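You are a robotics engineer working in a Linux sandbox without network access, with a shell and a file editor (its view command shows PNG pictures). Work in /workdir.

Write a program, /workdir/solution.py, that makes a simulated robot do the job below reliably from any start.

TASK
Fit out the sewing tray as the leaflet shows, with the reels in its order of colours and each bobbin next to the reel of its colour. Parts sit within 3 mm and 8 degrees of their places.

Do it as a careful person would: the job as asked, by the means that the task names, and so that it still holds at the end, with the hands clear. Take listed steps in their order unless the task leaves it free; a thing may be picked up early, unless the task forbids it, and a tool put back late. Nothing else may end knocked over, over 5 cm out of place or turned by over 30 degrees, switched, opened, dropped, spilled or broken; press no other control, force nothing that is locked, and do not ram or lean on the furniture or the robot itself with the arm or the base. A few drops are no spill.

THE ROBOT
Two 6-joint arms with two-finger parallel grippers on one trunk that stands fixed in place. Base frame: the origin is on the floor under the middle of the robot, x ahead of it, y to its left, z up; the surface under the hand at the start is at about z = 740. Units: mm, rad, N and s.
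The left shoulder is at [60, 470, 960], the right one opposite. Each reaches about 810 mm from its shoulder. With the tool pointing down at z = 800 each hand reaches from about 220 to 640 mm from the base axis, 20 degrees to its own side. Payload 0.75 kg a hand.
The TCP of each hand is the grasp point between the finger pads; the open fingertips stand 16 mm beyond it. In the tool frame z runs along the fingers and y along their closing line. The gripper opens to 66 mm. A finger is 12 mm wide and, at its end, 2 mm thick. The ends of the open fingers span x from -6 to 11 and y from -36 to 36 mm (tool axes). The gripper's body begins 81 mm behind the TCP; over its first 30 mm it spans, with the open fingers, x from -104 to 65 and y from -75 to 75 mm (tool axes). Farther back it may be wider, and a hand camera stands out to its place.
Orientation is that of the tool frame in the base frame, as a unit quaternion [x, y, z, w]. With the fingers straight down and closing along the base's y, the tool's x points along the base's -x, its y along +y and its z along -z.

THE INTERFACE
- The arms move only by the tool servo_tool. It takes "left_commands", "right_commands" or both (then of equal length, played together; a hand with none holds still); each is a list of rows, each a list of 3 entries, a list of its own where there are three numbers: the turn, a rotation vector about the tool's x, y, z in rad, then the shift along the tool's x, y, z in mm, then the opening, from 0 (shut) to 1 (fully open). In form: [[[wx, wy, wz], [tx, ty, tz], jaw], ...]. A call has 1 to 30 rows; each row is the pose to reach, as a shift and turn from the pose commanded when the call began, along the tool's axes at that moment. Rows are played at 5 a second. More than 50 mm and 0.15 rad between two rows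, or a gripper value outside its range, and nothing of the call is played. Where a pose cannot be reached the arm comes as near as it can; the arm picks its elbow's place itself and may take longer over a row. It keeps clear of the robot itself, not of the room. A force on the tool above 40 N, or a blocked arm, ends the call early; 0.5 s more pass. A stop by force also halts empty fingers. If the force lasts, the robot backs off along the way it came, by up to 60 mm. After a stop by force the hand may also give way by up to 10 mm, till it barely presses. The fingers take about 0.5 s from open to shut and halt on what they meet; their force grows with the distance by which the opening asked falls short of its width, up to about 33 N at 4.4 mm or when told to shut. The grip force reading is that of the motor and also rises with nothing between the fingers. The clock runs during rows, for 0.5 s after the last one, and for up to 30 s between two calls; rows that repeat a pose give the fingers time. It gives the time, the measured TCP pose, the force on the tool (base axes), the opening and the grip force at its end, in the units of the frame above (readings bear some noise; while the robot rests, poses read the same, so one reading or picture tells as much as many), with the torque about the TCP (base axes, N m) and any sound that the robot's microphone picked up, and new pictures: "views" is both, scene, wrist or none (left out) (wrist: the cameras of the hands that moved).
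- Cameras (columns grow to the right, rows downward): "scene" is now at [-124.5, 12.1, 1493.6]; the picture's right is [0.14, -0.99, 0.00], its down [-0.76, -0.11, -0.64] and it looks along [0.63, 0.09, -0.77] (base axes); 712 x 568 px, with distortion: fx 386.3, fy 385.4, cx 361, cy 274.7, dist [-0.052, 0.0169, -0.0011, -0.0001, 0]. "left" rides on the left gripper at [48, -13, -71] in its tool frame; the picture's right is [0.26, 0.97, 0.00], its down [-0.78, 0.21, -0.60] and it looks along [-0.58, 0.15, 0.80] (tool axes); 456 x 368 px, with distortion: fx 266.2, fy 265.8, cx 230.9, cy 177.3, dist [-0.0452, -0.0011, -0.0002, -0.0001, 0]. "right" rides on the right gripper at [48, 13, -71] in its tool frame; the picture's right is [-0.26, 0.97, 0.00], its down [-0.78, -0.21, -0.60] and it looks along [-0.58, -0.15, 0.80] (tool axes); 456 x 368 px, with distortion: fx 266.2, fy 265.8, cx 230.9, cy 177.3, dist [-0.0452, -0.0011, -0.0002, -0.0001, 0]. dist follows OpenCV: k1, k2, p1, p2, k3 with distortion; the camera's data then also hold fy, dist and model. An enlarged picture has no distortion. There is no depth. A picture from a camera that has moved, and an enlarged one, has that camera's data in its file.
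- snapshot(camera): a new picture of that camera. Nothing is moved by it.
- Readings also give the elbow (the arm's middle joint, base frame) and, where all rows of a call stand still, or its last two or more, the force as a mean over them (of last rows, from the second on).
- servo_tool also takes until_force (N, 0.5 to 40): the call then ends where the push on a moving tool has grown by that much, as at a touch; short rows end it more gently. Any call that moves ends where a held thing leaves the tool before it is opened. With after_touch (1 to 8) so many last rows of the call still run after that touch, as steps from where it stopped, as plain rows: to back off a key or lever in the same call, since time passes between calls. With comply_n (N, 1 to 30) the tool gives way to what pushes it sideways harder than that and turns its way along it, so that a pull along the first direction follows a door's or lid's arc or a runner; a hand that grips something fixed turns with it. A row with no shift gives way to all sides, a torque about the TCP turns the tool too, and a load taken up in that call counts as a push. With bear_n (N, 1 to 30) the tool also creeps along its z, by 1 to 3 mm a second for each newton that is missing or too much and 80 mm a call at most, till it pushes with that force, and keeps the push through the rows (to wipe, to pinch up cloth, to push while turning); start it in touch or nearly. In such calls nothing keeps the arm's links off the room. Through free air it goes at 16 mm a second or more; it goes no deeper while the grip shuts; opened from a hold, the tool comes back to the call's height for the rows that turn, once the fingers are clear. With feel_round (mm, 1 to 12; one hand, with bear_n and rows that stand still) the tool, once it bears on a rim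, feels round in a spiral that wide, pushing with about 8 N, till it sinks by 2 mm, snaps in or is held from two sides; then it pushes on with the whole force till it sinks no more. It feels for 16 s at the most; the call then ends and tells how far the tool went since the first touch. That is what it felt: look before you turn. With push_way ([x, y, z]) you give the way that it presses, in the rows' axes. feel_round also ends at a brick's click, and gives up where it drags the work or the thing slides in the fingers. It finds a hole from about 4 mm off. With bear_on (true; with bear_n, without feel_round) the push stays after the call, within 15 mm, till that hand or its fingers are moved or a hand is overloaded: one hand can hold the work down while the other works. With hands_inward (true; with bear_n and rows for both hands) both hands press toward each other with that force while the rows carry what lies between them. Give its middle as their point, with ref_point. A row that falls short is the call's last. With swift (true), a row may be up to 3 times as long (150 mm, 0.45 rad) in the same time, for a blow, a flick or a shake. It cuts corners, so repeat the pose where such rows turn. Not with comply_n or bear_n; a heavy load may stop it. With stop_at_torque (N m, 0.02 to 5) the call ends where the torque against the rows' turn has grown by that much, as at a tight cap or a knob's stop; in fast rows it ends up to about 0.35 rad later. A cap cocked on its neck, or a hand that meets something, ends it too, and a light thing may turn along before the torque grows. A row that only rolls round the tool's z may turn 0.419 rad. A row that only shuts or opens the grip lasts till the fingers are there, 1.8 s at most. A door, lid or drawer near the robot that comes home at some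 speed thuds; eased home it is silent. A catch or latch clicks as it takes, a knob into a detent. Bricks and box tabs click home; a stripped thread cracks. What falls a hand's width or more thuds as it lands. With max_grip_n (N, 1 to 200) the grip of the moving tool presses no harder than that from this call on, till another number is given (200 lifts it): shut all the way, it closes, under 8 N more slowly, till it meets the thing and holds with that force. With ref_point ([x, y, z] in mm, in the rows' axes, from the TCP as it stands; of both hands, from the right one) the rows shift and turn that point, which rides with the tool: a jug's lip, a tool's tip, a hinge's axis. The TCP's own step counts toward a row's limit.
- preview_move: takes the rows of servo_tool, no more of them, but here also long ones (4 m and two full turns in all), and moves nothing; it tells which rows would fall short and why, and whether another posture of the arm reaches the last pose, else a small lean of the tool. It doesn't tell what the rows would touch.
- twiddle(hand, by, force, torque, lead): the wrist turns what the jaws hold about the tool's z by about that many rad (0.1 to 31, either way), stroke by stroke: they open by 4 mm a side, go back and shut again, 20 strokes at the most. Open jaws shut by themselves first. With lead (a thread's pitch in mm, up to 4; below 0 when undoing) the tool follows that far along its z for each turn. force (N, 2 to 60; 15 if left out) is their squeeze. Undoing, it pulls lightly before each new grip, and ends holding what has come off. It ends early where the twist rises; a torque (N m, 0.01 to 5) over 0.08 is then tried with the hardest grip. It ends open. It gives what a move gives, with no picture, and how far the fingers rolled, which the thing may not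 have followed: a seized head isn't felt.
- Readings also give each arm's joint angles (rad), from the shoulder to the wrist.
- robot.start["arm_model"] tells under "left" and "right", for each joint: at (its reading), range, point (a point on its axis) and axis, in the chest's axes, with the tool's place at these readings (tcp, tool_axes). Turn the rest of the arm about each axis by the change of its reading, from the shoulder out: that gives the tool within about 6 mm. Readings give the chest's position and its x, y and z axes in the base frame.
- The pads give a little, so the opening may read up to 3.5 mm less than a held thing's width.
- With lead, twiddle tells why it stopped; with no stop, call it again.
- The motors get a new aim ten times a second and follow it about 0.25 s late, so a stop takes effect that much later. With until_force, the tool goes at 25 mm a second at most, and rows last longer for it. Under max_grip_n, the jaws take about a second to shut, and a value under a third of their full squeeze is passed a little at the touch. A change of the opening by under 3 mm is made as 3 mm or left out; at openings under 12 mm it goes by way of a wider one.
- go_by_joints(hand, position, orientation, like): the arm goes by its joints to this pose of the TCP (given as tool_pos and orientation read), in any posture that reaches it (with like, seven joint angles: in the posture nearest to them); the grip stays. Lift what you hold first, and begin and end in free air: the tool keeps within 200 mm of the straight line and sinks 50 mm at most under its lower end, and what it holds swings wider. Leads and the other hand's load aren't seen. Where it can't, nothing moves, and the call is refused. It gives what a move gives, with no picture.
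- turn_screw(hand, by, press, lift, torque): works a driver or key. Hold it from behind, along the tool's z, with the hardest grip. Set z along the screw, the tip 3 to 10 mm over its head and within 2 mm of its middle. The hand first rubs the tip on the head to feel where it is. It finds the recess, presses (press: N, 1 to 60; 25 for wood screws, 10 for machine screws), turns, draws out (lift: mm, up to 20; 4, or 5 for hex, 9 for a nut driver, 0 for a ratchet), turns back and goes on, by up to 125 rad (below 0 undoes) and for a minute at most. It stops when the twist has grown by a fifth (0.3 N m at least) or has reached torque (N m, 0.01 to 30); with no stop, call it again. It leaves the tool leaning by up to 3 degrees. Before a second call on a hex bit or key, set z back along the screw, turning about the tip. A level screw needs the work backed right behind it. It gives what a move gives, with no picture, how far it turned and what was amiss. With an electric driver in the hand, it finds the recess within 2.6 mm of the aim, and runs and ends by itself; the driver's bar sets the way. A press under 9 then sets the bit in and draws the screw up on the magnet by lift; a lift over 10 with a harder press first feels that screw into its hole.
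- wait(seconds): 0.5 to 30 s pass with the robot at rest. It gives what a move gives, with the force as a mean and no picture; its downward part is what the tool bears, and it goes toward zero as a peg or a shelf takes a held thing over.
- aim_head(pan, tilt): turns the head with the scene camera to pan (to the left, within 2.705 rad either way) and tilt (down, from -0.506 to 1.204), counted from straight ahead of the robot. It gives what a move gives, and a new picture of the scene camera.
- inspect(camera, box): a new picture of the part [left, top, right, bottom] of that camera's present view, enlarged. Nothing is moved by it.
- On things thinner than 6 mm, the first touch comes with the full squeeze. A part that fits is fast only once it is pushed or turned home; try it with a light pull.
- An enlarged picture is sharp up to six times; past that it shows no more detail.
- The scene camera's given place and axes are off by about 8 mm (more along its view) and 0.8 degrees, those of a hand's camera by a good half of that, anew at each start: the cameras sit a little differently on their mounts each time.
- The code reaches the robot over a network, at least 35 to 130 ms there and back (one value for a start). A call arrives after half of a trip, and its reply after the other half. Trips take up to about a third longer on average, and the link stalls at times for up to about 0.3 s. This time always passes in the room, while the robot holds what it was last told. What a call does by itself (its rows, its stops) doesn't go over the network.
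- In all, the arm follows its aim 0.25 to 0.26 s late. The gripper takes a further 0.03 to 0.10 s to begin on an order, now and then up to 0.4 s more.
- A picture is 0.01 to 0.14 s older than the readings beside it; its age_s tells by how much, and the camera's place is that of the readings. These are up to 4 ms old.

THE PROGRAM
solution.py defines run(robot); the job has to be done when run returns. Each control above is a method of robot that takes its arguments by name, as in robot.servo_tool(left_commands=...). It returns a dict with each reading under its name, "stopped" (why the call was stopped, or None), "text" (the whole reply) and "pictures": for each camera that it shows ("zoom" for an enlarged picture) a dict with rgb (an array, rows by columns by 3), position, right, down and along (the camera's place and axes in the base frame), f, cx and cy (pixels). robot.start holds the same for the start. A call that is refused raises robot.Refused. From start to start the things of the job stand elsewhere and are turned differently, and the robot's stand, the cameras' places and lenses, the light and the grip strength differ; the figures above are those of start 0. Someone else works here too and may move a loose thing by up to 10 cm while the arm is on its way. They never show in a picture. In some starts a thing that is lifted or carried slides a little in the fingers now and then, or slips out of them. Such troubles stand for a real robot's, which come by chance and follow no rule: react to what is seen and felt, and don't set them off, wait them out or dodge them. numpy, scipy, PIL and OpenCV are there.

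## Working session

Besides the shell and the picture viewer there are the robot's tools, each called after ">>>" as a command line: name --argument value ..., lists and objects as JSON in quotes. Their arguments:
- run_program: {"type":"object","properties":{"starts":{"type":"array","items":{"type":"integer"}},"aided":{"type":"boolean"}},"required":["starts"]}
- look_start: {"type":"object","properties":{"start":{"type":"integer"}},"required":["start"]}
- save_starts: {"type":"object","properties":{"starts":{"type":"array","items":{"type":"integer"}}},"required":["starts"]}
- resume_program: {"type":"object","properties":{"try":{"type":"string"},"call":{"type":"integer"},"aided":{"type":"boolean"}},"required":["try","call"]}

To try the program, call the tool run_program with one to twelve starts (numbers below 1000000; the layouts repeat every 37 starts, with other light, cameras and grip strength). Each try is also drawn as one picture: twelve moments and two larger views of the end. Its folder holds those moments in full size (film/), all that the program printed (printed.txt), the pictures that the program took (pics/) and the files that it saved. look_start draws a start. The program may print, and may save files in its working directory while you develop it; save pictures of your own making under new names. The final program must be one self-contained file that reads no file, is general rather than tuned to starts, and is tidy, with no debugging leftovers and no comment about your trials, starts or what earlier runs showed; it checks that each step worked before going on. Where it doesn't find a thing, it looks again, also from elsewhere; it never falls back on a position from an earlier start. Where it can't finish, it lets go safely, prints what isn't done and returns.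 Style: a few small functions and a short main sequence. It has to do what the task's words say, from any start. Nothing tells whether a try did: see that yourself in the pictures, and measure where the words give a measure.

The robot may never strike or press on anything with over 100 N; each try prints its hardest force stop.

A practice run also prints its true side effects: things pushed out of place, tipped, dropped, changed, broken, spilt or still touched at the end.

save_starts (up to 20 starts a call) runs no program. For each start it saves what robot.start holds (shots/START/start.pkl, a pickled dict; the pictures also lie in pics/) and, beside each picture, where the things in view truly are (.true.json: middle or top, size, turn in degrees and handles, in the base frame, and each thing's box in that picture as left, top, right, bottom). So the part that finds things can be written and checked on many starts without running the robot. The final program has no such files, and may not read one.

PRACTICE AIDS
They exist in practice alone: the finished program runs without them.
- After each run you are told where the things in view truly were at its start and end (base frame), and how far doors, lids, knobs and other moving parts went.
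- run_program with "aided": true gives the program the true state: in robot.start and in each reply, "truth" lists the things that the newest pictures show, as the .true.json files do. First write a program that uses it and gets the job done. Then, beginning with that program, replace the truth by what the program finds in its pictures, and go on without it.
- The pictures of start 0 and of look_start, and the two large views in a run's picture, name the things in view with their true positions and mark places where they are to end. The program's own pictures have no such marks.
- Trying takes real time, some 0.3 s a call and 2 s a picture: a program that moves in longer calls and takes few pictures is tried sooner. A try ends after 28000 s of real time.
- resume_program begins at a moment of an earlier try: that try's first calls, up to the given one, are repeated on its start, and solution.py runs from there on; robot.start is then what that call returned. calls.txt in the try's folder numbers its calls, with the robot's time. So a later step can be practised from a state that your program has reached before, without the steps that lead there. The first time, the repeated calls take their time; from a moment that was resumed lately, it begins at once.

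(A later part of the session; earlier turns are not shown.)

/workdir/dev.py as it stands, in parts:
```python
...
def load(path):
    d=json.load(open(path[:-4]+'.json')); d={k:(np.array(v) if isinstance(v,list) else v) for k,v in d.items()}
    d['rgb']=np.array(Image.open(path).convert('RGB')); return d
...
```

```bash
cd /workdir && cat core.py dev.py devshapes.py shapefit.py explib.py solution.py
```

```text
import glob as _g
for _f in sorted(_g.glob('/workdir/src/[0-8]*.py')): exec(compile(open(_f).read(),_f,'exec'))
from dev import *
import pickle,time
np.set_printoptions(precision=2,suppress=True,linewidth=200)
def overlay(view,bodies,scene,k=2,crop=None,edges=None):
    im=cv2.resize((view.rgb/view.gain.mean()*1.15).clip(0,255).astype(np.uint8),None,fx=k,fy=k,interpolation=cv2.INTER_CUBIC)
    e=visible_edges(view,bodies,scene,4); w,px,n=e.placed(view,bodies)
    if len(px):
        off,cl=edge_offsets(view,e,px,n,2.5)
        for p,o,c in zip(px,off,cl):
            cv2.circle(im,tuple(((p*k+(k-1)/2)*16).round().astype(int)),14,(0,255,0) if c>0.5 and abs(o)<1 else (255,0,255),-1,cv2.LINE_AA,4)
    if crop=='auto' and len(px):
        a=(px.min(0)*k-25).clip(0).astype(int); b=(px.max(0)*k+25).astype(int); im=im[a[1]:b[1],a[0]:b[0]]
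    return im
def sheet(ims,cols,path='v/a.png',size=None):
    if size:
        ims=[cv2.resize(i,None,fx=min(size[0]/i.shape[1],size[1]/i.shape[0]),fy=min(size[0]/i.shape[1],size[1]/i.shape[0]),interpolation=cv2.INTER_AREA) for i in ims]
    h=max(i.shape[0] for i in ims); w=max(i.shape[1] for i in ims); rows=-(-len(ims)//cols)
    W=np.zeros((rows*h,cols*w,3),np.uint8)
    for n,i in enumerate(ims): W[n//cols*h:n//cols*h+i.shape[0],n%cols*w:n%cols*w+i.shape[1]]=i
    Image.fromarray(W).save('/workdir/'+path)
def shift_camera(view,shift):
    view.pose=stepped(view.pose,np.r_[0,0,0,shift[1]/view.f,-shift[0]/view.f,0])
import json,glob,numpy as np,cv2
from PIL import Image
def load(path):
    d=json.load(open(path[:-4]+'.json')); d={k:(np.array(v) if isinstance(v,list) else v) for k,v in d.items()}
    d['rgb']=np.array(Image.open(path).convert('RGB')); return d
def mosaic(tiles,F=1400):
    W,H=2100,1110; cx,cy=1050,500
    out=np.zeros((H,W,3),np.uint8)
    for t in tiles:
        k=F/t['f']
        M=np.array([[k,0,cx-.5-k*(t["cx"]-.5)],[0,k,cy-.5-k*(t["cy"]-.5)]])
        w=cv2.warpAffine(t['rgb'],M,(W,H),flags=cv2.INTER_LINEAR,borderMode=cv2.BORDER_REPLICATE)
        m=cv2.warpAffine(np.ones(t['rgb'].shape[:2],np.uint8),M,(W,H),flags=cv2.INTER_NEAREST)>0
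        out[m]=w[m]
    d=dict(tiles[0]); d.update(rgb=out,f=F,cx=cx,cy=cy); return d
def survey(s,run='005'):
    return mosaic([load(p) for p in sorted(glob.glob(f'runs/{run}_start{s}/pics/*_zoom.png'))[:6]])
def truth(s): return json.load(open(f'shots/{s%37}/pics/000_scene.true.json'))['things']
COLOURS = {name: np.array(rgb, float) for name, rgb in dict(
    table=(110, 130, 140), tray=(165, 115, 70), felt=(55, 80, 62), peg=(185, 155, 110), divider=(200, 180, 130),
    rail=(180, 145, 95), walnut=(80, 55, 42), steel=(150, 150, 145), brass=(140, 105, 40), hole=(25, 20, 15),
    red=(150, 40, 40), blue=(45, 75, 140), yellow=(190, 155, 45), green=(55, 115, 55), purple=(95, 60, 115),
    pink=(200, 110, 145), white=(205, 200, 180), teal=(55, 110, 135), finger=(35, 35, 35)).items()}
def tray(p):
    X,Y,H,F=154,66.5,p['H'],p['F']; xo,yo=X-p['wo'],Y-p['wo']; xi,yi=X-p['wi'],Y-p['wi']; g=p['g']/2
    s=[box((-X,X),(-Y,Y),(0,F-0.02),'tray'),box((-xi,xi),(-yi,yi),(F-0.02,F),'felt')]
    for k in(-1,1):
        s+=[box((-X,X),(k*yo,k*Y),(F,H),'tray'),box((k*xo,k*X),(-yo,yo),(F,H),'tray')]
        s+=[box(xs,(k*yi,k*yo),(F,H),'tray') for xs in((-xo,p['s1']-g),(p['s1']+g,p['s2']-g),(p['s2']+g,xo))]
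        s+=[box((k*xi,k*xo),ys,(F,H),'tray') for ys in((-yi,p['sy']-g),(p['sy']+g,yi))]
    s+=[Round(p['pr'],F,p['ph'],'peg',(p['px']+i*p['pd'],p['py'])) for i in range(5)]
    s+=[Round(p['dr'],F,p['dh'],'peg',(x,p['dy'])) for x in(p['d1'],p['d2'])]
    return s
P=dict(tray=dict(H=30,F=6,wo=5,wi=9,g=6,s1=32,s2=88,sy=0,pr=3,ph=42,px=-126,pd=34,py=29,dr=3,dh=16,dy=-29,d1=-111,d2=-5))
def fingers(p,w):
    out=[]
    for k in(-1,1):
        c=[(x,k*(w/2+y),p['zt']) for x in(p['xa'],p['xb']) for y in(p['g0'],p['t0'])]
        c+=[(x,k*(w/2+y),-30) for x in(p['xA'],p['xB']) for y in(p['G'],p['T'])]
        out.append(Hull(c,'finger'))
    return out
def roots(w):
    return [Hull([(x,k*(w/2+y),z) for z,xs,ys in((-30,(-11.5,19),(2,18)),(-45,(-15,25),(3,24)),(-65,(-19,25),(3,28)),(-81,(-19,22),(3,28))) for x in xs for y in ys],'finger') for k in(-1,1)]
def reel(p,c='red'): return [Round(p['r'],0,p['f0'],'peg'),Round(p['rt'],p['f0'],p['h']-p['f'],c),Round(p['r'],p['h']-p['f'],p['h'],'peg'),disc(p['rl'],p['h'],c),disc(p['ri'],p['h'],'peg',layer=2),disc(p['rh'],p['h'],'hole',layer=3)]
def bobbin(p,c='green'): return [Round(p['r'],0,p['f'],c),Round(p['rt'],p['f'],p['h']-p['f'],c),Round(p['r'],p['h']-p['f'],p['h'],c),disc(p['rh'],p['h'],'hole')]
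def cushion(p): return [Round(p['r'],0,p['h'],'walnut'),Round(p['r1'],p['h'],p['h1'],'red',top_radius=p['r2']),Round(p['r2'],p['h1'],p['h2'],'red',top_radius=p['r3']),Round(p['r3'],p['h2'],50,'red',top_radius=4)]
def tin(p): return [Round(p['r0'],0,p['b'],'steel'),Round(p['r0'],p['b'],p['l'],'teal'),Round(p['r'],p['l'],p['h'],'steel'),disc(p['rl'],p['h'],'teal')]
def ribbon(p): return [Round(p['r'],0,p['f'],'white'),Round(p['rt'],p['f'],p['h']-p['f'],'pink'),Round(p['r'],p['h']-p['f'],p['h'],'white'),disc(p['rl'],p['h'],'pink'),disc(p['ri'],p['h'],'white',layer=2)]
def block(p): return [box((-p['x'],p['x']),(-p['y'],p['y']),(0,p['h']),'walnut'),disc(p['rh'],p['h'],'hole',(p['hx'],p['hy'])),Round(p['rp'],p['h'],p['hp'],'peg',(p['px'],p['py']))]
def case(p): return [Round(p['r'],0,p['b0'],'peg'),Round(p['r'],p['b0'],p['b1'],'teal'),Round(p['r'],p['b1'],p['h'],'peg')]
def thimble(p): return [Round(p['r0'],0,p['b'],'brass'),Round(p['r1'],p['b'],p['h1'],'brass',top_radius=p['r2']),Round(p['r2'],p['h1'],p['h'],'brass',top_radius=p['r3'])]
def rail(p): return [box((-p['x'],p['x']),(-p['y'],p['y']),(0,p['h']),'rail')]+[Round(p['r'],p['h'],p['hp'],'steel',(i*p['d'],0)) for i in range(-2,3)]
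def longdiv(p,y=0,z=0):
    t=p['t']/2; g=p['g']/2; ys=(y-t,y+t)
    return [box((-p['L'],p['L']),ys,(z,z+p['n']),'divider')]+[box(xs,ys,(z+p['n'],z+p['H']),'divider') for xs in((-p['L'],p['s1']-g),(p['s1']+g,p['s2']-g),(p['s2']+g,p['L']))]
def shortdiv(p,y=0,z=0):
    t=p['t']/2; g=p['g']/2; ys=(y-t,y+t)
    return [box((-p['l'],p['l']),ys,(z+p['m'],z+p['H']),'divider')]+[box(xs,ys,(z,z+p['m']),'divider') for xs in((-p['l'],-g),(g,p['l']))]
def rack(p):
    g=p['G']/2; xs=(-p['x'],p['x']); d=p['d']
    s=[box(xs,(-p['y'],p['y']),(0,p['z']),'walnut')]+[box(xs,ys,(p['z'],p['h']),'walnut') for ys in((-p['y'],-d-g),(-d+g,-g),(g,d-g),(d+g,p['y']))]
    return s+longdiv(p,d,p['z'])+shortdiv(p,0,p['z'])+shortdiv(p,-d,p['z'])
P.update(reel=dict(r=13.5,rt=12.7,f=3,f0=3,h=42,rl=11,ri=5,rh=3.4),bobbin=dict(r=10,rt=9,f=1,h=12,rh=3.1),
 cushion=dict(r=23,h=33,r1=21.5,h1=40,r2=20.5,h2=47,r3=14),tin=dict(r0=21.5,b=3,l=38,r=22,h=48,rl=18.5),
 ribbon=dict(r=23,rt=21.5,f=1.5,h=44,rl=16,ri=5),block=dict(x=26,y=27,h=36,rh=8.5,hx=11,hy=11,rp=5.5,hp=50,px=-12,py=-12),
 case=dict(r=7.5,b0=45,b1=50,h=60),thimble=dict(r0=9.5,b=2,r1=8.7,h1=17,r2=7.3,h=21,r3=5.5),
 rail=dict(x=81,y=13,h=32,r=2.3,hp=43,d=34),rack=dict(t=5,g=6,L=148.5,l=61,n=12,m=12,H=24,s1=27.4,s2=87.4,G=6,x=45,y=52,d=40,z=5,h=13))
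from core import *
import core
exec(open('devshapes.py').read(),core.__dict__); from core import *
def embed(solids,points):
    """each point -> (solid index, function of solid)"""
    d=np.abs([s.distance(points) for s in solids]); return d.argmin(0)
def moved(s,s2,p):
    if isinstance(s,Round):
        u=(p[:,2]-s.z0)/(s.z1-s.z0); o=unit(p[:,:2]-s.at)
        return np.c_[s2.at+o*(s2.r0+u*(s2.r1-s2.r0))[:,None],s2.z0+u*(s2.z1-s2.z0)]
    out=p.copy(); best=np.full(len(p),1e9)
    for a,b in s.lines:
        i,j=[norm(s.corners-c,axis=1).argmin() for c in (a,b)]
        t=((p-a)@(b-a)/((b-a)@(b-a))).clip(0,1); d=norm(a+t[:,None]*(b-a)-p,axis=1); k=d<best; best[k]=d[k]
        out[k]=s2.corners[i]+t[k,None]*(s2.corners[j]-s2.corners[i])
    return out
def owner_solid(body,eye,pts,view):
    step=7.0*max(norm(body.centre()-eye),60)/view.f; le=apply(inverse(body.pose),eye); D={}
    for k,s in enumerate(body.solids):
        for p,t in s.edges(le,step):
            for x in p: D[tuple(x.round(6))]=k
    return np.array([D[tuple(x.round(6))] for x in pts],int)
def shapefit(make,p,free,items,radii=(6,4,3,2.5,2,2),sig=2.0):
    """items: dicts view, body, others, prior, mean, arg"""
    p=dict(p); p0=dict(p)
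    for radius in radii:
        H=np.eye(len(free))/sig**2; g=-H@np.array([p[k]-p0[k] for k in free]); sup=[]; cache={}; back=[]
        for it in items:
            v,b=it['view'],it['body']; a=it.get('arg',())
            if a not in cache: cache[a]=(make(p,*a),[make({**p,k:p[k]+0.05},*a) for k in free])
            s0,sk=cache[a]; b.__init__(b.name,s0,b.pose); scene=[b]+it.get('others',[])
            r=fit(v,[b],scene,[it['prior'],FAST],(radius,),means=[it['mean'],b.pose.copy()]); sup.append(r.support[0])
            e=visible_edges(v,[b],scene)
            if len(e.owner)<5: continue
            w,px,n=e.placed(v,[b]); off,cl=edge_offsets(v,e,px,n,radius)
            W=e.weight*cl/(1+(off/(0.4*radius))**2)**2/0.5
            Jc=edge_jacobian(v,e,[b],w,n)[:,:6]; o=owner_solid(b,v.pose[:3,3],e.points,v)
            Js=np.zeros((len(w),len(free)))
            for j,ss in enumerate(sk):
                q=e.points.copy()
                for k in np.unique(o): q[o==k]=moved(s0[k],ss[k],e.points[o==k])
                Js[:,j]=((v.project(apply(b.pose,q))-px)*n).sum(1)/0.05
            A=Jc.T*W@Jc+it['prior']; B=Jc.T*W@Js; gc=Jc.T*W@off-it['prior']@twist(inverse(it['mean'])@v.pose)
            back.append((v,A,B,gc))
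            H+=Js.T*W@Js-B.T@np.linalg.solve(A,B); g+=Js.T*W@off-B.T@np.linalg.solve(A,gc)
        d=np.linalg.solve(H,g)
        for v,A,B,gc in back: v.pose=stepped(v.pose,np.linalg.solve(A,gc-B@d))
        for k,x in zip(free,d): p[k]+=float(x)
    print('support',np.round(np.percentile(sup,[0,25,50,100]),2),' '.join(f'{k}={p[k]:.2f}({s:.2f})' for k,s in zip(free,np.sqrt(np.diag(np.linalg.inv(H))))))
    return p
def mount(side):
    s=SIDE[side]; along=unit(np.array([-48,13*s,71.])); right=unit(np.array([13*s,48,0.]))
    return pose((48,-13*s,-71),Rotation.from_matrix(np.c_[right,np.cross(along,right),along]).as_rotvec())
_M={}
def mount(side):
    if side not in _M:
        ds=[pickle.load(open(f'/workdir/shots/{s}/start.pkl','rb')) for s in range(12)]
        Ms=[inverse(read_pose(d,side))@camera_pose(d['pictures'][side]) for d in ds]
        _M[side]=stepped(Ms[0],np.mean([twist(inverse(Ms[0])@m) for m in Ms],0))
    return _M[side].copy()
def shift_translate(v,s,depth):
    v.pose=stepped(v.pose,np.r_[-s*depth/v.f,0,0,0,0])
def adjoint(T):
    A=np.zeros((6,6)); A[:3,:3]=A[3:,3:]=T[:3,:3]; A[:3,3:]=np.cross(T[:3,3],T[:3,:3].T).T; return A
def onplane_prior(v,b,s):
    A=adjoint(inverse(b.pose)@v.pose); return A.T@s@A
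import numpy as np, pickle, time
from scipy.spatial.transform import Rotation as R
SH={'left':np.array([60,470,960.]),'right':np.array([60,-470,960.])}
def pose(r,h):
    T=np.eye(4); T[:3,:3]=R.from_quat(r[h+'_orientation']).as_matrix(); T[:3,3]=r[h+'_tool_pos']; return T
def tool(p,yaw,tilt):
    T=np.eye(4); T[:3,:3]=(R.from_euler('z',yaw)*R.from_euler('y',np.pi-tilt)).as_matrix(); T[:3,3]=p; return T
def az(h,p): return np.arctan2(p[1]-SH[h][1],p[0]-SH[h][0])
def flip(T,a): 
    T=T.copy(); T[:3,:3]=T[:3,:3]@R.from_euler('z',a).as_matrix(); return T
class Rig:
    def __init__(s,robot):
        s.robot=robot; s.r=robot.start; s.cmd={h:pose(s.r,h) for h in SH}; s.jaw={h:1.0 for h in SH}; s.log=[]
    def go(s,h,T,hold=3,views='none',step=30,tag='',roll=None,**kw):
        D=np.linalg.inv(s.cmd[h])@T; w=R.from_matrix(D[:3,:3]).as_rotvec(); t=D[:3,3]
        n=max(1,int(np.ceil(max(np.linalg.norm(w)/0.14,np.linalg.norm(t)/step))))
        rows=[[list(w*min(1,(i+1)/n)),list(t*min(1,(i+1)/n)),s.jaw[h]] for i in range(min(30,n+hold))]
        s.r=s.robot.servo_tool(**{h+'_commands':rows},views=views,**kw); s.cmd[h]=T.copy()
        s.rec(h,tag); return s.r
    def rec(s,h,tag):
        s.log.append(dict(h=h,tag=tag,cmd=s.cmd[h].copy(),r=s.r))
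    def zoom(s,h,cam,box,tag):
        z=s.robot.inspect(camera=cam,box=[int(b) for b in box]); s.log.append(dict(h=h,tag=tag,cmd=s.cmd[h].copy(),r=dict(s.r,pictures=z['pictures'])))
    def szoom(s,h,X,w,tag):
        p=s.scene; d=np.array(X)-p['position']; u,v=p['cx']+p['f']*d@p['right']/(d@p['along']),p['cy']+p['f']*d@p['down']/(d@p['along'])
        s.zoom(h,'scene',[u-w,v-w*.8,u+w,v+w*.8],tag)
    def save(s): pickle.dump(s.log,open('log.pkl','wb'))
import numpy as np, pickle, time
from scipy.spatial.transform import Rotation as R
SH={'left':np.array([60,470,960.]),'right':np.array([60,-470,960.])}
def pose(r,h):
    T=np.eye(4); T[:3,:3]=R.from_quat(r[h+'_orientation']).as_matrix(); T[:3,3]=r[h+'_tool_pos']; return T
def tool(p,yaw,tilt):
    T=np.eye(4); T[:3,:3]=(R.from_euler('z',yaw)*R.from_euler('y',np.pi-tilt)).as_matrix(); T[:3,3]=p; return T
def az(h,p): return np.arctan2(p[1]-SH[h][1],p[0]-SH[h][0])
def flip(T,a): 
    T=T.copy(); T[:3,:3]=T[:3,:3]@R.from_euler('z',a).as_matrix(); return T
class Rig:
    def __init__(s,robot):
        s.robot=robot; s.r=robot.start; s.cmd={h:pose(s.r,h) for h in SH}; s.jaw={h:1.0 for h in SH}; s.log=[]
    def go(s,h,T,hold=3,views='none',step=30,tag='',roll=None,**kw):
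        D=np.linalg.inv(s.cmd[h])@T; w=R.from_matrix(D[:3,:3]).as_rotvec(); t=D[:3,3]
        n=max(1,int(np.ceil(max(np.linalg.norm(w)/0.14,np.linalg.norm(t)/step))))
        rows=[[list(w*min(1,(i+1)/n)),list(t*min(1,(i+1)/n)),s.jaw[h]] for i in range(min(30,n+hold))]
        s.r=s.robot.servo_tool(**{h+'_commands':rows},views=views,**kw); s.cmd[h]=T.copy()
        s.rec(h,tag); return s.r
    def rec(s,h,tag):
        s.log.append(dict(h=h,tag=tag,cmd=s.cmd[h].copy(),r=s.r))
    def zoom(s,h,cam,box,tag):
        z=s.robot.inspect(camera=cam,box=[int(b) for b in box]); s.log.append(dict(h=h,tag=tag,cmd=s.cmd[h].copy(),r=dict(s.r,pictures=z['pictures'])))
    def szoom(s,h,X,w,tag):
        p=s.scene; d=np.array(X)-p['position']; u,v=p['cx']+p['f']*d@p['right']/(d@p['along']),p['cy']+p['f']*d@p['down']/(d@p['along'])
        s.zoom(h,'scene',[u-w,v-w*.8,u+w,v+w*.8],tag)
    def save(s): pickle.dump(s.log,open('log.pkl','wb'))
def run(robot):
    g=Rig(robot)
    g.go('right',tool([300,-560,1050],0,0)); g.go('left',tool([300,560,1050],0,0))
    g.scene=robot.aim_head(pan=0.0,tilt=0.8)['pictures']['scene']
    def look(h,X,tag,dist=130):
        X=np.array(X,float)
        for fl,tilt,dy in ((2.95,0.6,0),(2.95,0.25,0.0),(0,0.1,0.3),(1.4,0,0)):
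            T=flip(tool(X,az(h,X)+dy,tilt),fl)
            T[:3,3]=X-T[:3,:3]@np.array([-0.58,0.15 if h=='left' else -0.15,0.8])*(dist-87)
            T[2,3]+=12
            if tag=='rack' and fl==1.4: continue
            g.go(h,g.cmd[h]+np.outer([0,0,1,0],[0,0,0,30]),hold=0)
            g.go(h,T,views='wrist',tag=tag,hold=4)
            g.zoom(h,h,[114,70,342,254],tag)
        g.go(h,tool(X+[0,0,130],az(h,X),0.3),hold=0)
    P={'reel':[410,390,765],'bobbin':[376,294,746],'rail':[346,525,770],'rack':[324,63,760],'cushion':[300,-249,770],'tin':[593,-337,770],
       'ribbon':[712,-150,770],'block':[425,-196,770],'case':[492,-112,775],'thimble':[385,-128,750]}
    p=g.scene
    for k,(u,v,z) in dict(ribbon=(1228,388,762),block=(1340,690,760),case=(1212,583,768),thimble=(1245,748,750)).items():
        d=p['right']*(u-1050)/1400+p['down']*(v-500)/1400+p['along']; X=p['position']+d*(z-p['position'][2])/d[2]
        P[k][:2]=X[:2]+[-5,12]; print(k,X)
    for k,X in P.items(): g.szoom('left',X,59,k)
    g.go('left',tool([400,400,900],0,0))
    for k in('reel','bobbin','rail','rack'): look('left',P[k],k,150)
    g.go('left',tool([300,560,1050],0,0)); g.go('right',tool([350,-300,900],0,0))
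    for k in('cushion','block','thimble','case','tin'): look('right',P[k],k,160)
    g.save()
```

View /workdir/v/s0.png

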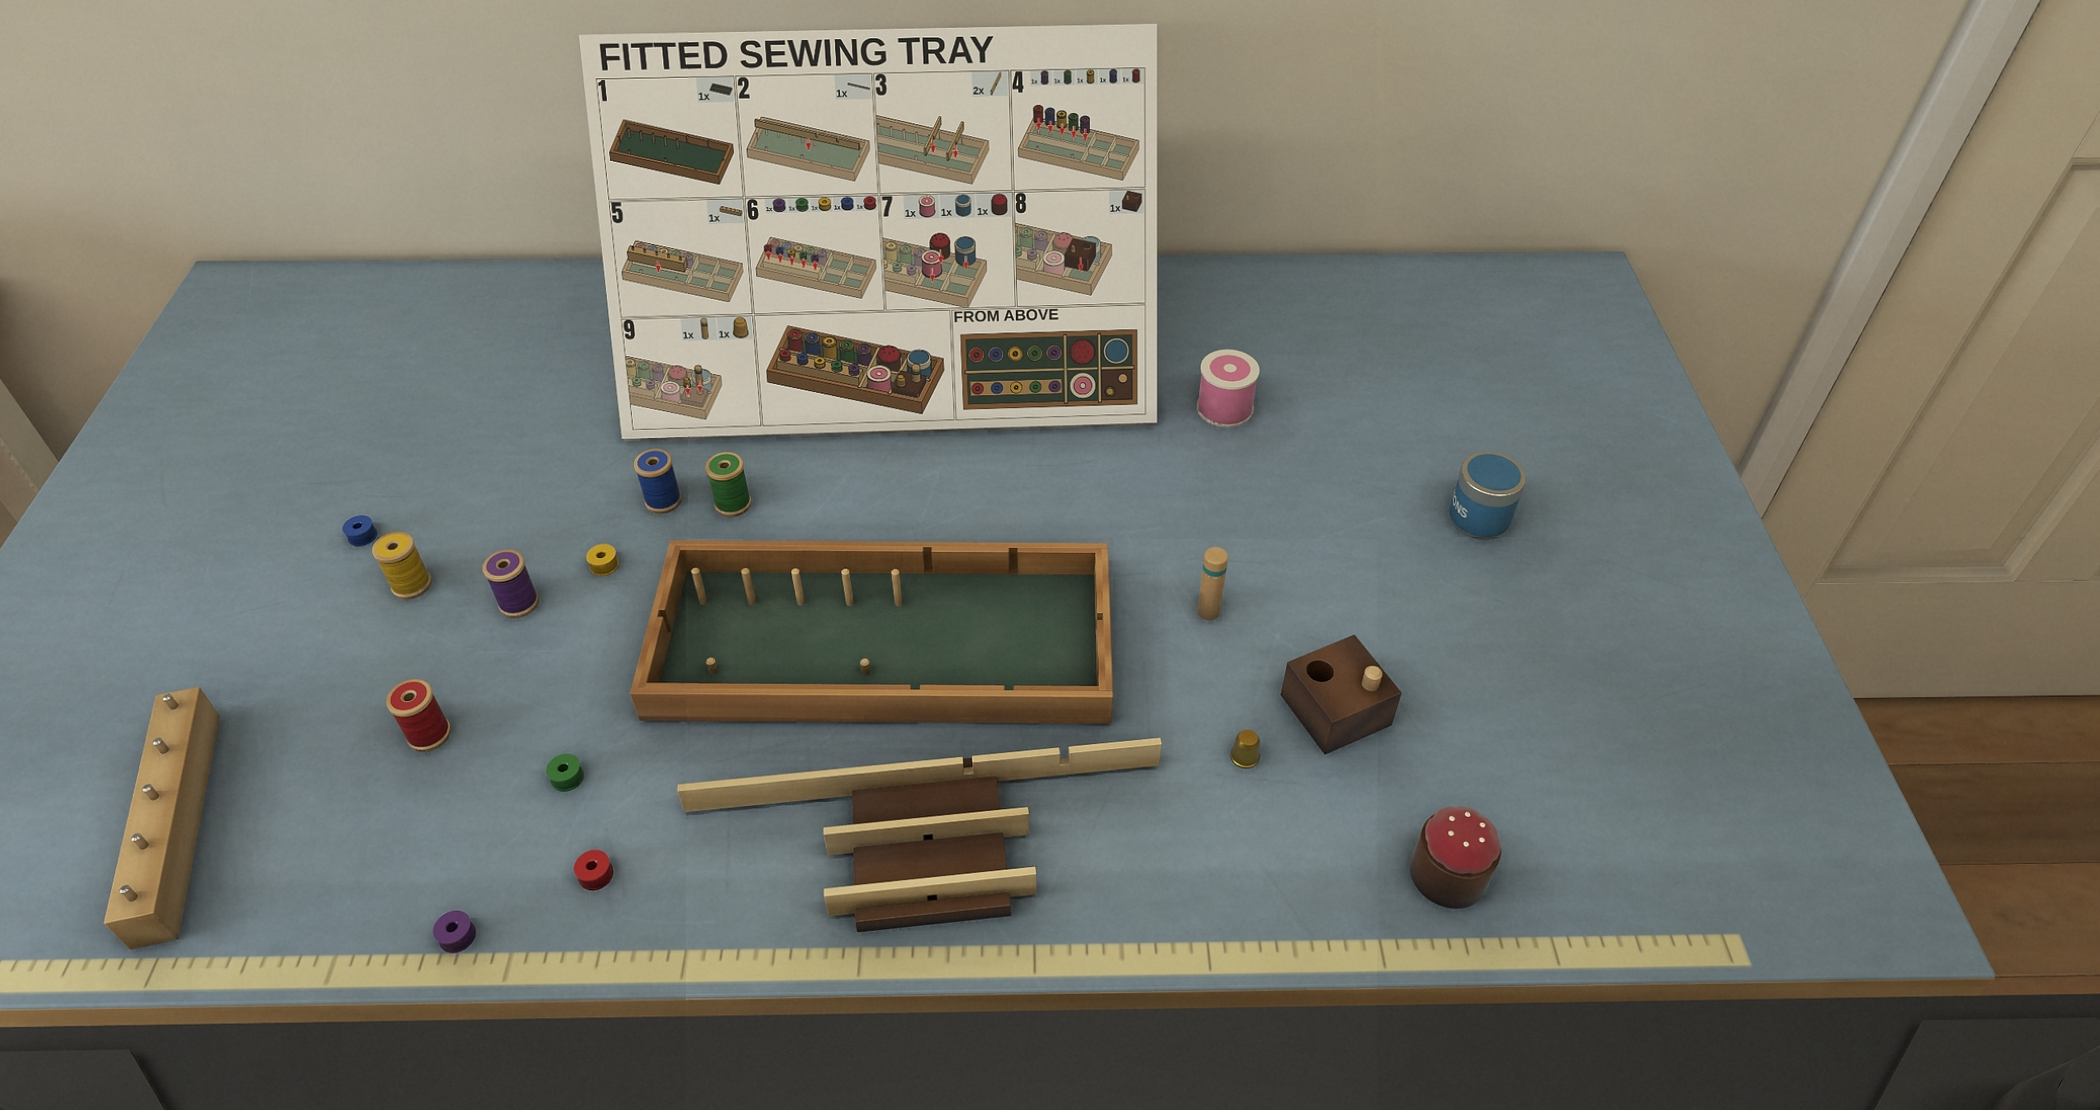

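```bash
cd /workdir && cat t3.py t5.py t6.py; cat shots/0/pics/000_scene.true.json | head -c 2500; ls runs/007_start0 runs/007_start0/pics | head -40
```

```text
from shapefit import *
p=dict(zt=15.6,xa=-1.7,xb=8.2,t0=1.3,xA=-11,xB=18.4,T=17.6,g0=0,G=2)
items=[]
for s in range(0,37):
    d=pickle.load(open(f'shots/{s}/start.pkl','rb'))
    for h in SIDE:
        T=read_pose(d,h); v=View(d['pictures'][h],T@mount(h)); b=Body('f',fingers(p,66),T); ro=Body('r',roots(66),T)
        v.gain=np.ones(3)*np.median(v.rgb)/100
        m=v.pose.copy(); sc=search(v,[b],[b,ro],28,[np.r_[0,0,z,0,0,0] for z in range(-9,10,3)],slide=True)
        it=dict(view=v,body=b,prior=stiffness(3,0.006),mean=m,arg=(66,),s=s,h=h,others=[ro])
        fit(v,[b],[b,ro],[it['prior'],FAST],(8,4),means=[m,T]); items.append(it)
L=pickle.load(open('runs/006_start0/log.pkl','rb'))
p=shapefit(fingers,p,['zt','xa','xb','t0','xA','xB','T','G'],items,sig=4)
for i,w in((105,40),(106,20),(107,0.01))*4:
    i0=items[0]; items.append(dict(i0,h='',view=View(L[i]['r']['pictures']['left'],i0['view'].pose),body=Body('f',fingers(p,w),i0['body'].pose),others=[Body('r',roots(w),i0['body'].pose)],arg=(w,),mean=i0['view'].pose,prior=stiffness(0.2,0.002)))
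p=shapefit(fingers,p,['zt','xa','xb','t0','xA','xB','T','G'],items,sig=4)
for h in SIDE:
    E=np.array([twist(inverse(it['mean'])@it['view'].pose)*[1,1,1,57,57,57] for it in items if it['h']==h]); print(h,E.mean(0),E.std(0),np.abs(E).max(0))
L=pickle.load(open('runs/006_start0/log.pkl','rb')); ims=[]
for i,w in((105,40),(106,20)):
    v=View(L[i]['r']['pictures']['left'],items[0]['view'].pose); T=items[0]['body'].pose; b=Body('f',fingers(p,w)+roots(w),T); ims.append(overlay(v,[b],[b],2)[160:])
sheet([overlay(it['view'],[it['body']],[it['body']]+it['others'],2)[160:] for it in items[3:5]]+ims,2,size=(640,400))
from shapefit import *
_,cams=pickle.load(open('v/trayfit.pkl','rb')); cams=[c[0] for c in cams[27:]]
L=pickle.load(open('runs/007_start0/log.pkl','rb'))
Z={e['tag']:e['r']['pictures']['zoom'] for e in L[:12] if 'zoom' in e['r']['pictures']}
X={'ribbon':[726,-150,0],'block':[430,-200,125],'case':[515,-120,0],'thimble':[392,-132,0]}
ims=[]; out={}; S={s:survey(s) for s in range(12)}
for k,x in X.items():
    make=globals()[k]; p=P[k]; items=[]
    todo=[(Z[k],0,x),(S[0],0,x)]
    name={'rail':'bobbin rail','cushion':'pincushion','reel':'cotton reel'}.get(k)
    for s in range(1,12):
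        t=truth(s)
        if name: a=[a for a in t if a['name']==name][0]; todo.append((S[s],s,a['centre'][:2]+[a['yaw']]))
        if k=='rack': todo.append((S[s],s,t[3]['centre'][:2]+[t[3]['yaw']]))
        if k=='bobbin': todo.append((S[s],s,t[12]['centre'][:2]+[0]))
    for pic,s,x in todo:
        v=View(pic,cams[s].copy()); b=Body(k,make(p),upright(x[0],x[1],740,np.radians(x[2])))
        if v.size[0]>1000:
            c=v.project(b.centre()).astype(int); a=(c-260).clip(0); v.rgb=v.rgb[a[1]:c[1]+260,a[0]:c[0]+260].copy(); v.middle=v.middle-a; v.size=np.array(v.rgb.shape[1::-1])
        match_gain(v,[b])
        nud=[np.r_[0,0,0,0,0,a] for a in (np.arange(0,6.28,0.08) if k=='block' else [0])]
        sc=search(v,[b],[b],40,nud,mover=b); b.pose[:3,3]=v.on_level(v.project(b.centre()),740+b.middle[2])-b.pose[:3,:3]@b.middle
        pr=stiffness((9,9,0),(0,0,0.1 if k in('block','rail','rack') else 0))
        r=fit(v,[b],[b],[FAST,pr],(8,5,4))
        items.append(dict(view=v,body=b,prior=onplane_prior(v,b,pr),mean=v.pose.copy()))
    fixed={'rack':['H','t'],'reel':['h'],'bobbin':['h'],'rail':['hp']}.get(k,[])
    print(k,end=' '); out[k]=shapefit(make,p,[a for a in p if a not in fixed],items,radii=(10,8,6,4,3,2.5,2,2))
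    print(items[0]['body'].pose[:2,3],np.degrees(yaw_of(items[0]['body'].pose)))
    it=items[0]; ims.append(overlay(it['view'],[it['body']],[it['body']],2,'auto'))
sheet(ims,4,'v/b.png',size=(330,400))
from shapefit import *
_,cams=pickle.load(open('v/trayfit.pkl','rb'))
L=pickle.load(open('runs/006_start0/log.pkl','rb'))
for k,i in enumerate([1,78,79,80,83,84,86,87,88,90,92,94,96,98,100,102]):
    r=L[i]['r']; q=read_joints(r,'left'); C,m=cams[k]
    D=C@inverse(m); T=read_pose(r,'left')
    print(i,q,apply(D,T[:3,3])-T[:3,3],np.degrees(twist(D)[3:]))
print(np.array([twist(inverse(m)@c)*[1,1,1,57,57,57] for c,m in cams[27:]]).round(1).tolist())
{"time_s": 0.0, "things": [{"name": "sewing tray", "centre": [480.0, 100.0, 761.0], "size": [308.0, 133.0, 42.0], "yaw": -91.0, "tilt": 0, "foot_top_z": [740.0, 782.0], "box": [287, 243, 420, 306]}, {"name": "long divider", "centre": [364.0, 67.0, 757.0], "size": [297.0, 5.0, 24.0], "yaw": -84.0, "tilt": 0, "foot_top_z": [745.0, 769.0], "box": [298, 308, 429, 318]}, {"name": "short divider", "centre": [284.0, 59.0, 757.0], "size": [122.0, 5.0, 24.0], "yaw": -84.0, "tilt": 0, "foot_top_z": [745.0, 769.0], "box": [333, 340, 391, 348]}, {"name": "short divider", "centre": [324.0, 63.0, 757.0], "size": [122.0, 5.0, 24.0], "yaw": -84.0, "tilt": 0, "foot_top_z": [745.0, 769.0], "box": [335, 323, 391, 333]}, {"name": "bobbin rail", "centre": [346.0, 525.0, 761.0], "size": [162.0, 26.0, 43.0], "yaw": -167.0, "tilt": 0, "foot_top_z": [740.0, 783.0], "box": [154, 268, 184, 331]}, {"name": "cotton reel", "centre": [410.0, 390.0, 761.0], "size": [27.0, 27.0, 42.0], "yaw": 17.0, "tilt": 0, "foot_top_z": [740.0, 782.0], "box": [225, 272, 241, 291]}, {"name": "wound bobbin", "centre": [308.0, 262.0, 746.0], "size": [20.0, 20.0, 12.0], "yaw": 93.0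, "tilt": 0, "foot_top_z": [740.0, 752.0], "box": [269, 321, 279, 332]}, {"name": "cotton reel", "centre": [620.0, 275.0, 761.0], "size": [27.0, 27.0, 42.0], "yaw": -129.0, "tilt": 0, "foot_top_z": [740.0, 782.0], "box": [293, 218, 305, 236]}, {"name": "wound bobbin", "centre": [587.0, 490.0, 746.0], "size": [20.0, 20.0, 12.0], "yaw": -151.0, "tilt": 0, "foot_top_z": [740.0, 752.0], "box": [217, 228, 225, 236]}, {"name": "cotton reel", "centre": [538.0, 439.0, 761.0], "size": [27.0, 27.0, 42.0], "yaw": 149.0, "tilt": 0, "foot_top_z": [740.0, 782.0], "box": [224, 233, 238, 251]}, {"name": "wound bobbin", "centre": [555.0, 307.0, 746.0], "size": [20.0, 20.0, 12.0], "yaw": -76.0, "tilt": 0, "foot_top_z": [740.0, 752.0], "box": [279, 242, 286, 250]}, {"name": "cotton reel", "centre": [616.0, 222.0, 761.0], "size": [27.0, 27.0, 42.0], "yaw": -99.0, "tilt": 0, "foot_top_z": [740.0, 782.0], "box": [311, 220, 323, 238]}, {"name": "wound bobbin", "centre": [376.0, 294.0, 746.0], "size": [20.0, 20.0, 12.0], "yaw": 25.0, "tilt": 0, "foot_top_z": [740.0, 752.0], "box": [264, 295, 273, 306]}, {"name": "cotton reel", "centre": [520.0, 359.0, 761.0], "size": [27.0, 27.0, 42.0], "yaw": 148.0, "tilt": 0, "foot_top_z": [740.0, 782.0], "box": [252, 241, 266, 259]}, {"name": "wound bobbin", "centre": [269.0, 333.0, 746.0], "size": [20.0, 20.0, 12.0]runs/007_start0:
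calls.txt
film
film.png
log.pkl
pics
printed.txt
solution.py

runs/007_start0/pics:
000_left.json
000_left.png
000_right.json
000_right.png
000_scene.json
000_scene.png
004_scene.json
004_scene.png
005_zoom.json
005_zoom.png
006_zoom.json
006_zoom.png
007_zoom.json
007_zoom.png
008_zoom.json
008_zoom.png
009_zoom.json
009_zoom.png
010_zoom.json
010_zoom.png
011_zoom.json
011_zoom.png
012_zoom.json
012_zoom.png
013_zoom.json
013_zoom.png
014_zoom.json
014_zoom.png
018_left.json
018_left.png
```

```bash
cd /workdir && cat runs/005_start0/solution.py | tail -22; cat runs/005_start0/calls.txt | head -12; ls -la --time-style=full-iso runs/005_start*/printed.txt | awk '{print $7,$9}'; python3 -c "
import pickle
L=pickle.load(open('runs/006_start0/log.pkl','rb'))
r=L[5]['r']
for k,v in r.items():
    if k not in('pictures','text'): print(k,v)
print(r['text'][:900])
p=L[78]['r']['pictures']['left']; print({k:v for k,v in p.items() if k!='rgb'})
"
```

```text
import numpy as np
from scipy.spatial.transform import Rotation as R
def run(robot):
    s=robot.start
    def rows(hand,s,p):
        p0=np.array(s[hand+'_tool_pos']); R0=R.from_quat(s[hand+'_orientation'])
        d=R0.inv().apply(np.array(p)-p0)
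        return [[[0,0,0],list(d*(i+1)/14),1] for i in range(14)]
    r=robot.servo_tool(left_commands=rows('left',s,[300,560,1050]),right_commands=rows('right',s,[300,-560,1050]))
    r=robot.aim_head(pan=0.0,tilt=0.8)
    p=r['pictures']['scene']
    F=1400
    z=F/p['f']; w=712/z; h=568/z
    for dv in (-0.5,0.5):
        for du in (-1,0,1):
            u=p['cx']+du*(w-8); v=p['cy']+dv*(h-8)+0.04*p['f']
            robot.inspect(camera='scene',box=[int(u-w/2),int(v-h/2),int(u+w/2),int(v+h/2)])
1 3.4 s servo_tool
2 4.6 s aim_head
3 4.7 s inspect
4 4.8 s inspect
5 4.9 s inspect
6 5.0 s inspect
7 5.1 s inspect
8 5.3 s inspect
14:29:53.655849345 runs/005_start0/printed.txt
14:29:53.910118757 runs/005_start1/printed.txt
14:30:03.034367193 runs/005_start10/printed.txt
14:30:14.872622240 runs/005_start11/printed.txt
14:30:04.858346688 runs/005_start2/printed.txt
14:30:04.653334281 runs/005_start3/printed.txt
14:30:14.845941091 runs/005_start4/printed.txt
14:30:15.322564342 runs/005_start5/printed.txt
14:29:53.968662479 runs/005_start6/printed.txt
14:30:13.405176061 runs/005_start7/printed.txt
14:30:04.672191964 runs/005_start8/printed.txt
14:29:53.735677952 runs/005_start9/printed.txt
stopped None
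clock 15.6
left_tool_pos [491.3, 171.2, 853.0]
left_orientation [0.295, 0.944, -0.044, 0.145]
left_wrist_force [-0.3, 0.0, 1.3]
left_mean force [0.16, -0.15, 1.43]
left_ft_torque [0.07, 0.02, 0.03]
left_width 66.0
left_finger_force 0.0
left_joint angles [0.607, 0.529, 0.0, 1.548, -0.007, 0.763, 0.005]
left_elbow [225.9, 353.9, 1188.9]
right_tool_pos [296.9, -559.9, 1046.1]
right_orientation [0.0, 1.0, 0.011, 0.0]
right_wrist_force [-0.8, 0.0, -1.2]
right_mean force [-1.21, 0.76, -0.67]
right_ft_torque [0.06, 0.05, 0.01]
right_width 66.0
right_finger_force 0.0
right_joint angles [-0.38, -0.342, 0.0, 1.969, 0.021, 1.524, -0.382]
right_elbow [19.0, -454.0, 1263.0]
chest position [-0.1, 0.0, 960.0]
chest axes [[1.0, 0.0, 0.0], [0.0, 1.0, 0.0], [0.0, 0.0, 1.0]]
head pan, tilt [0.0, 0.801]
clock: 15.6
left_tool_pos: [491.3, 171.2, 853.0]
left_orientation: [0.295, 0.944, -0.044, 0.145]
left_wrist_force: [-0.3, 0.0, 1.3]
left_mean force: [0.16, -0.15, 1.43]
left_ft_torque: [0.07, 0.02, 0.03]
left_width: 66.0
left_finger_force: 0.0
left_joint angles: [0.607, 0.529, 0.0, 1.548, -0.007, 0.763, 0.005]
left_elbow: [225.9, 353.9, 1188.9]
right_tool_pos: [296.9, -559.9, 1046.1]
right_orientation: [0.0, 1.0, 0.011, 0.0]
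right_wrist_force: [-0.8, 0.0, -1.2]
right_mean force: [-1.21, 0.76, -0.67]
right_ft_torque: [0.06, 0.05, 0.01]
right_width: 66.0
right_finger_force: 0.0
right_joint angles: [-0.38, -0.342, 0.0, 1.969, 0.021, 1.524, -0.382]
right_elbow: [19.0, -454.0, 1263.0]
chest position: [-0.1, 0.0, 960.0]
chest axes: [[1.0, 0.0, 0.0], [0.0, 1.0, 0.0], [0.0, 0.0, 1.0]]
head pan, tilt: [0.0, 0.801]
{'position': array([395.9, 191.8, 931.2]), 'right': array([0.3972, 0.9177, 0.0044]), 'down': array([ 0.7346, -0.3208,  0.5979]), 'along': array([ 0.5501, -0.2342, -0.8016]), 'f': 266.2, 'cx': 230.9, 'cy': 177.3, 'fy': 265.8, 'dist': array([-0.0452, -0.0011, -0.0002, -0.0001,  0.    ]), 'model': 'radial', 'age_s': 0.043}
```

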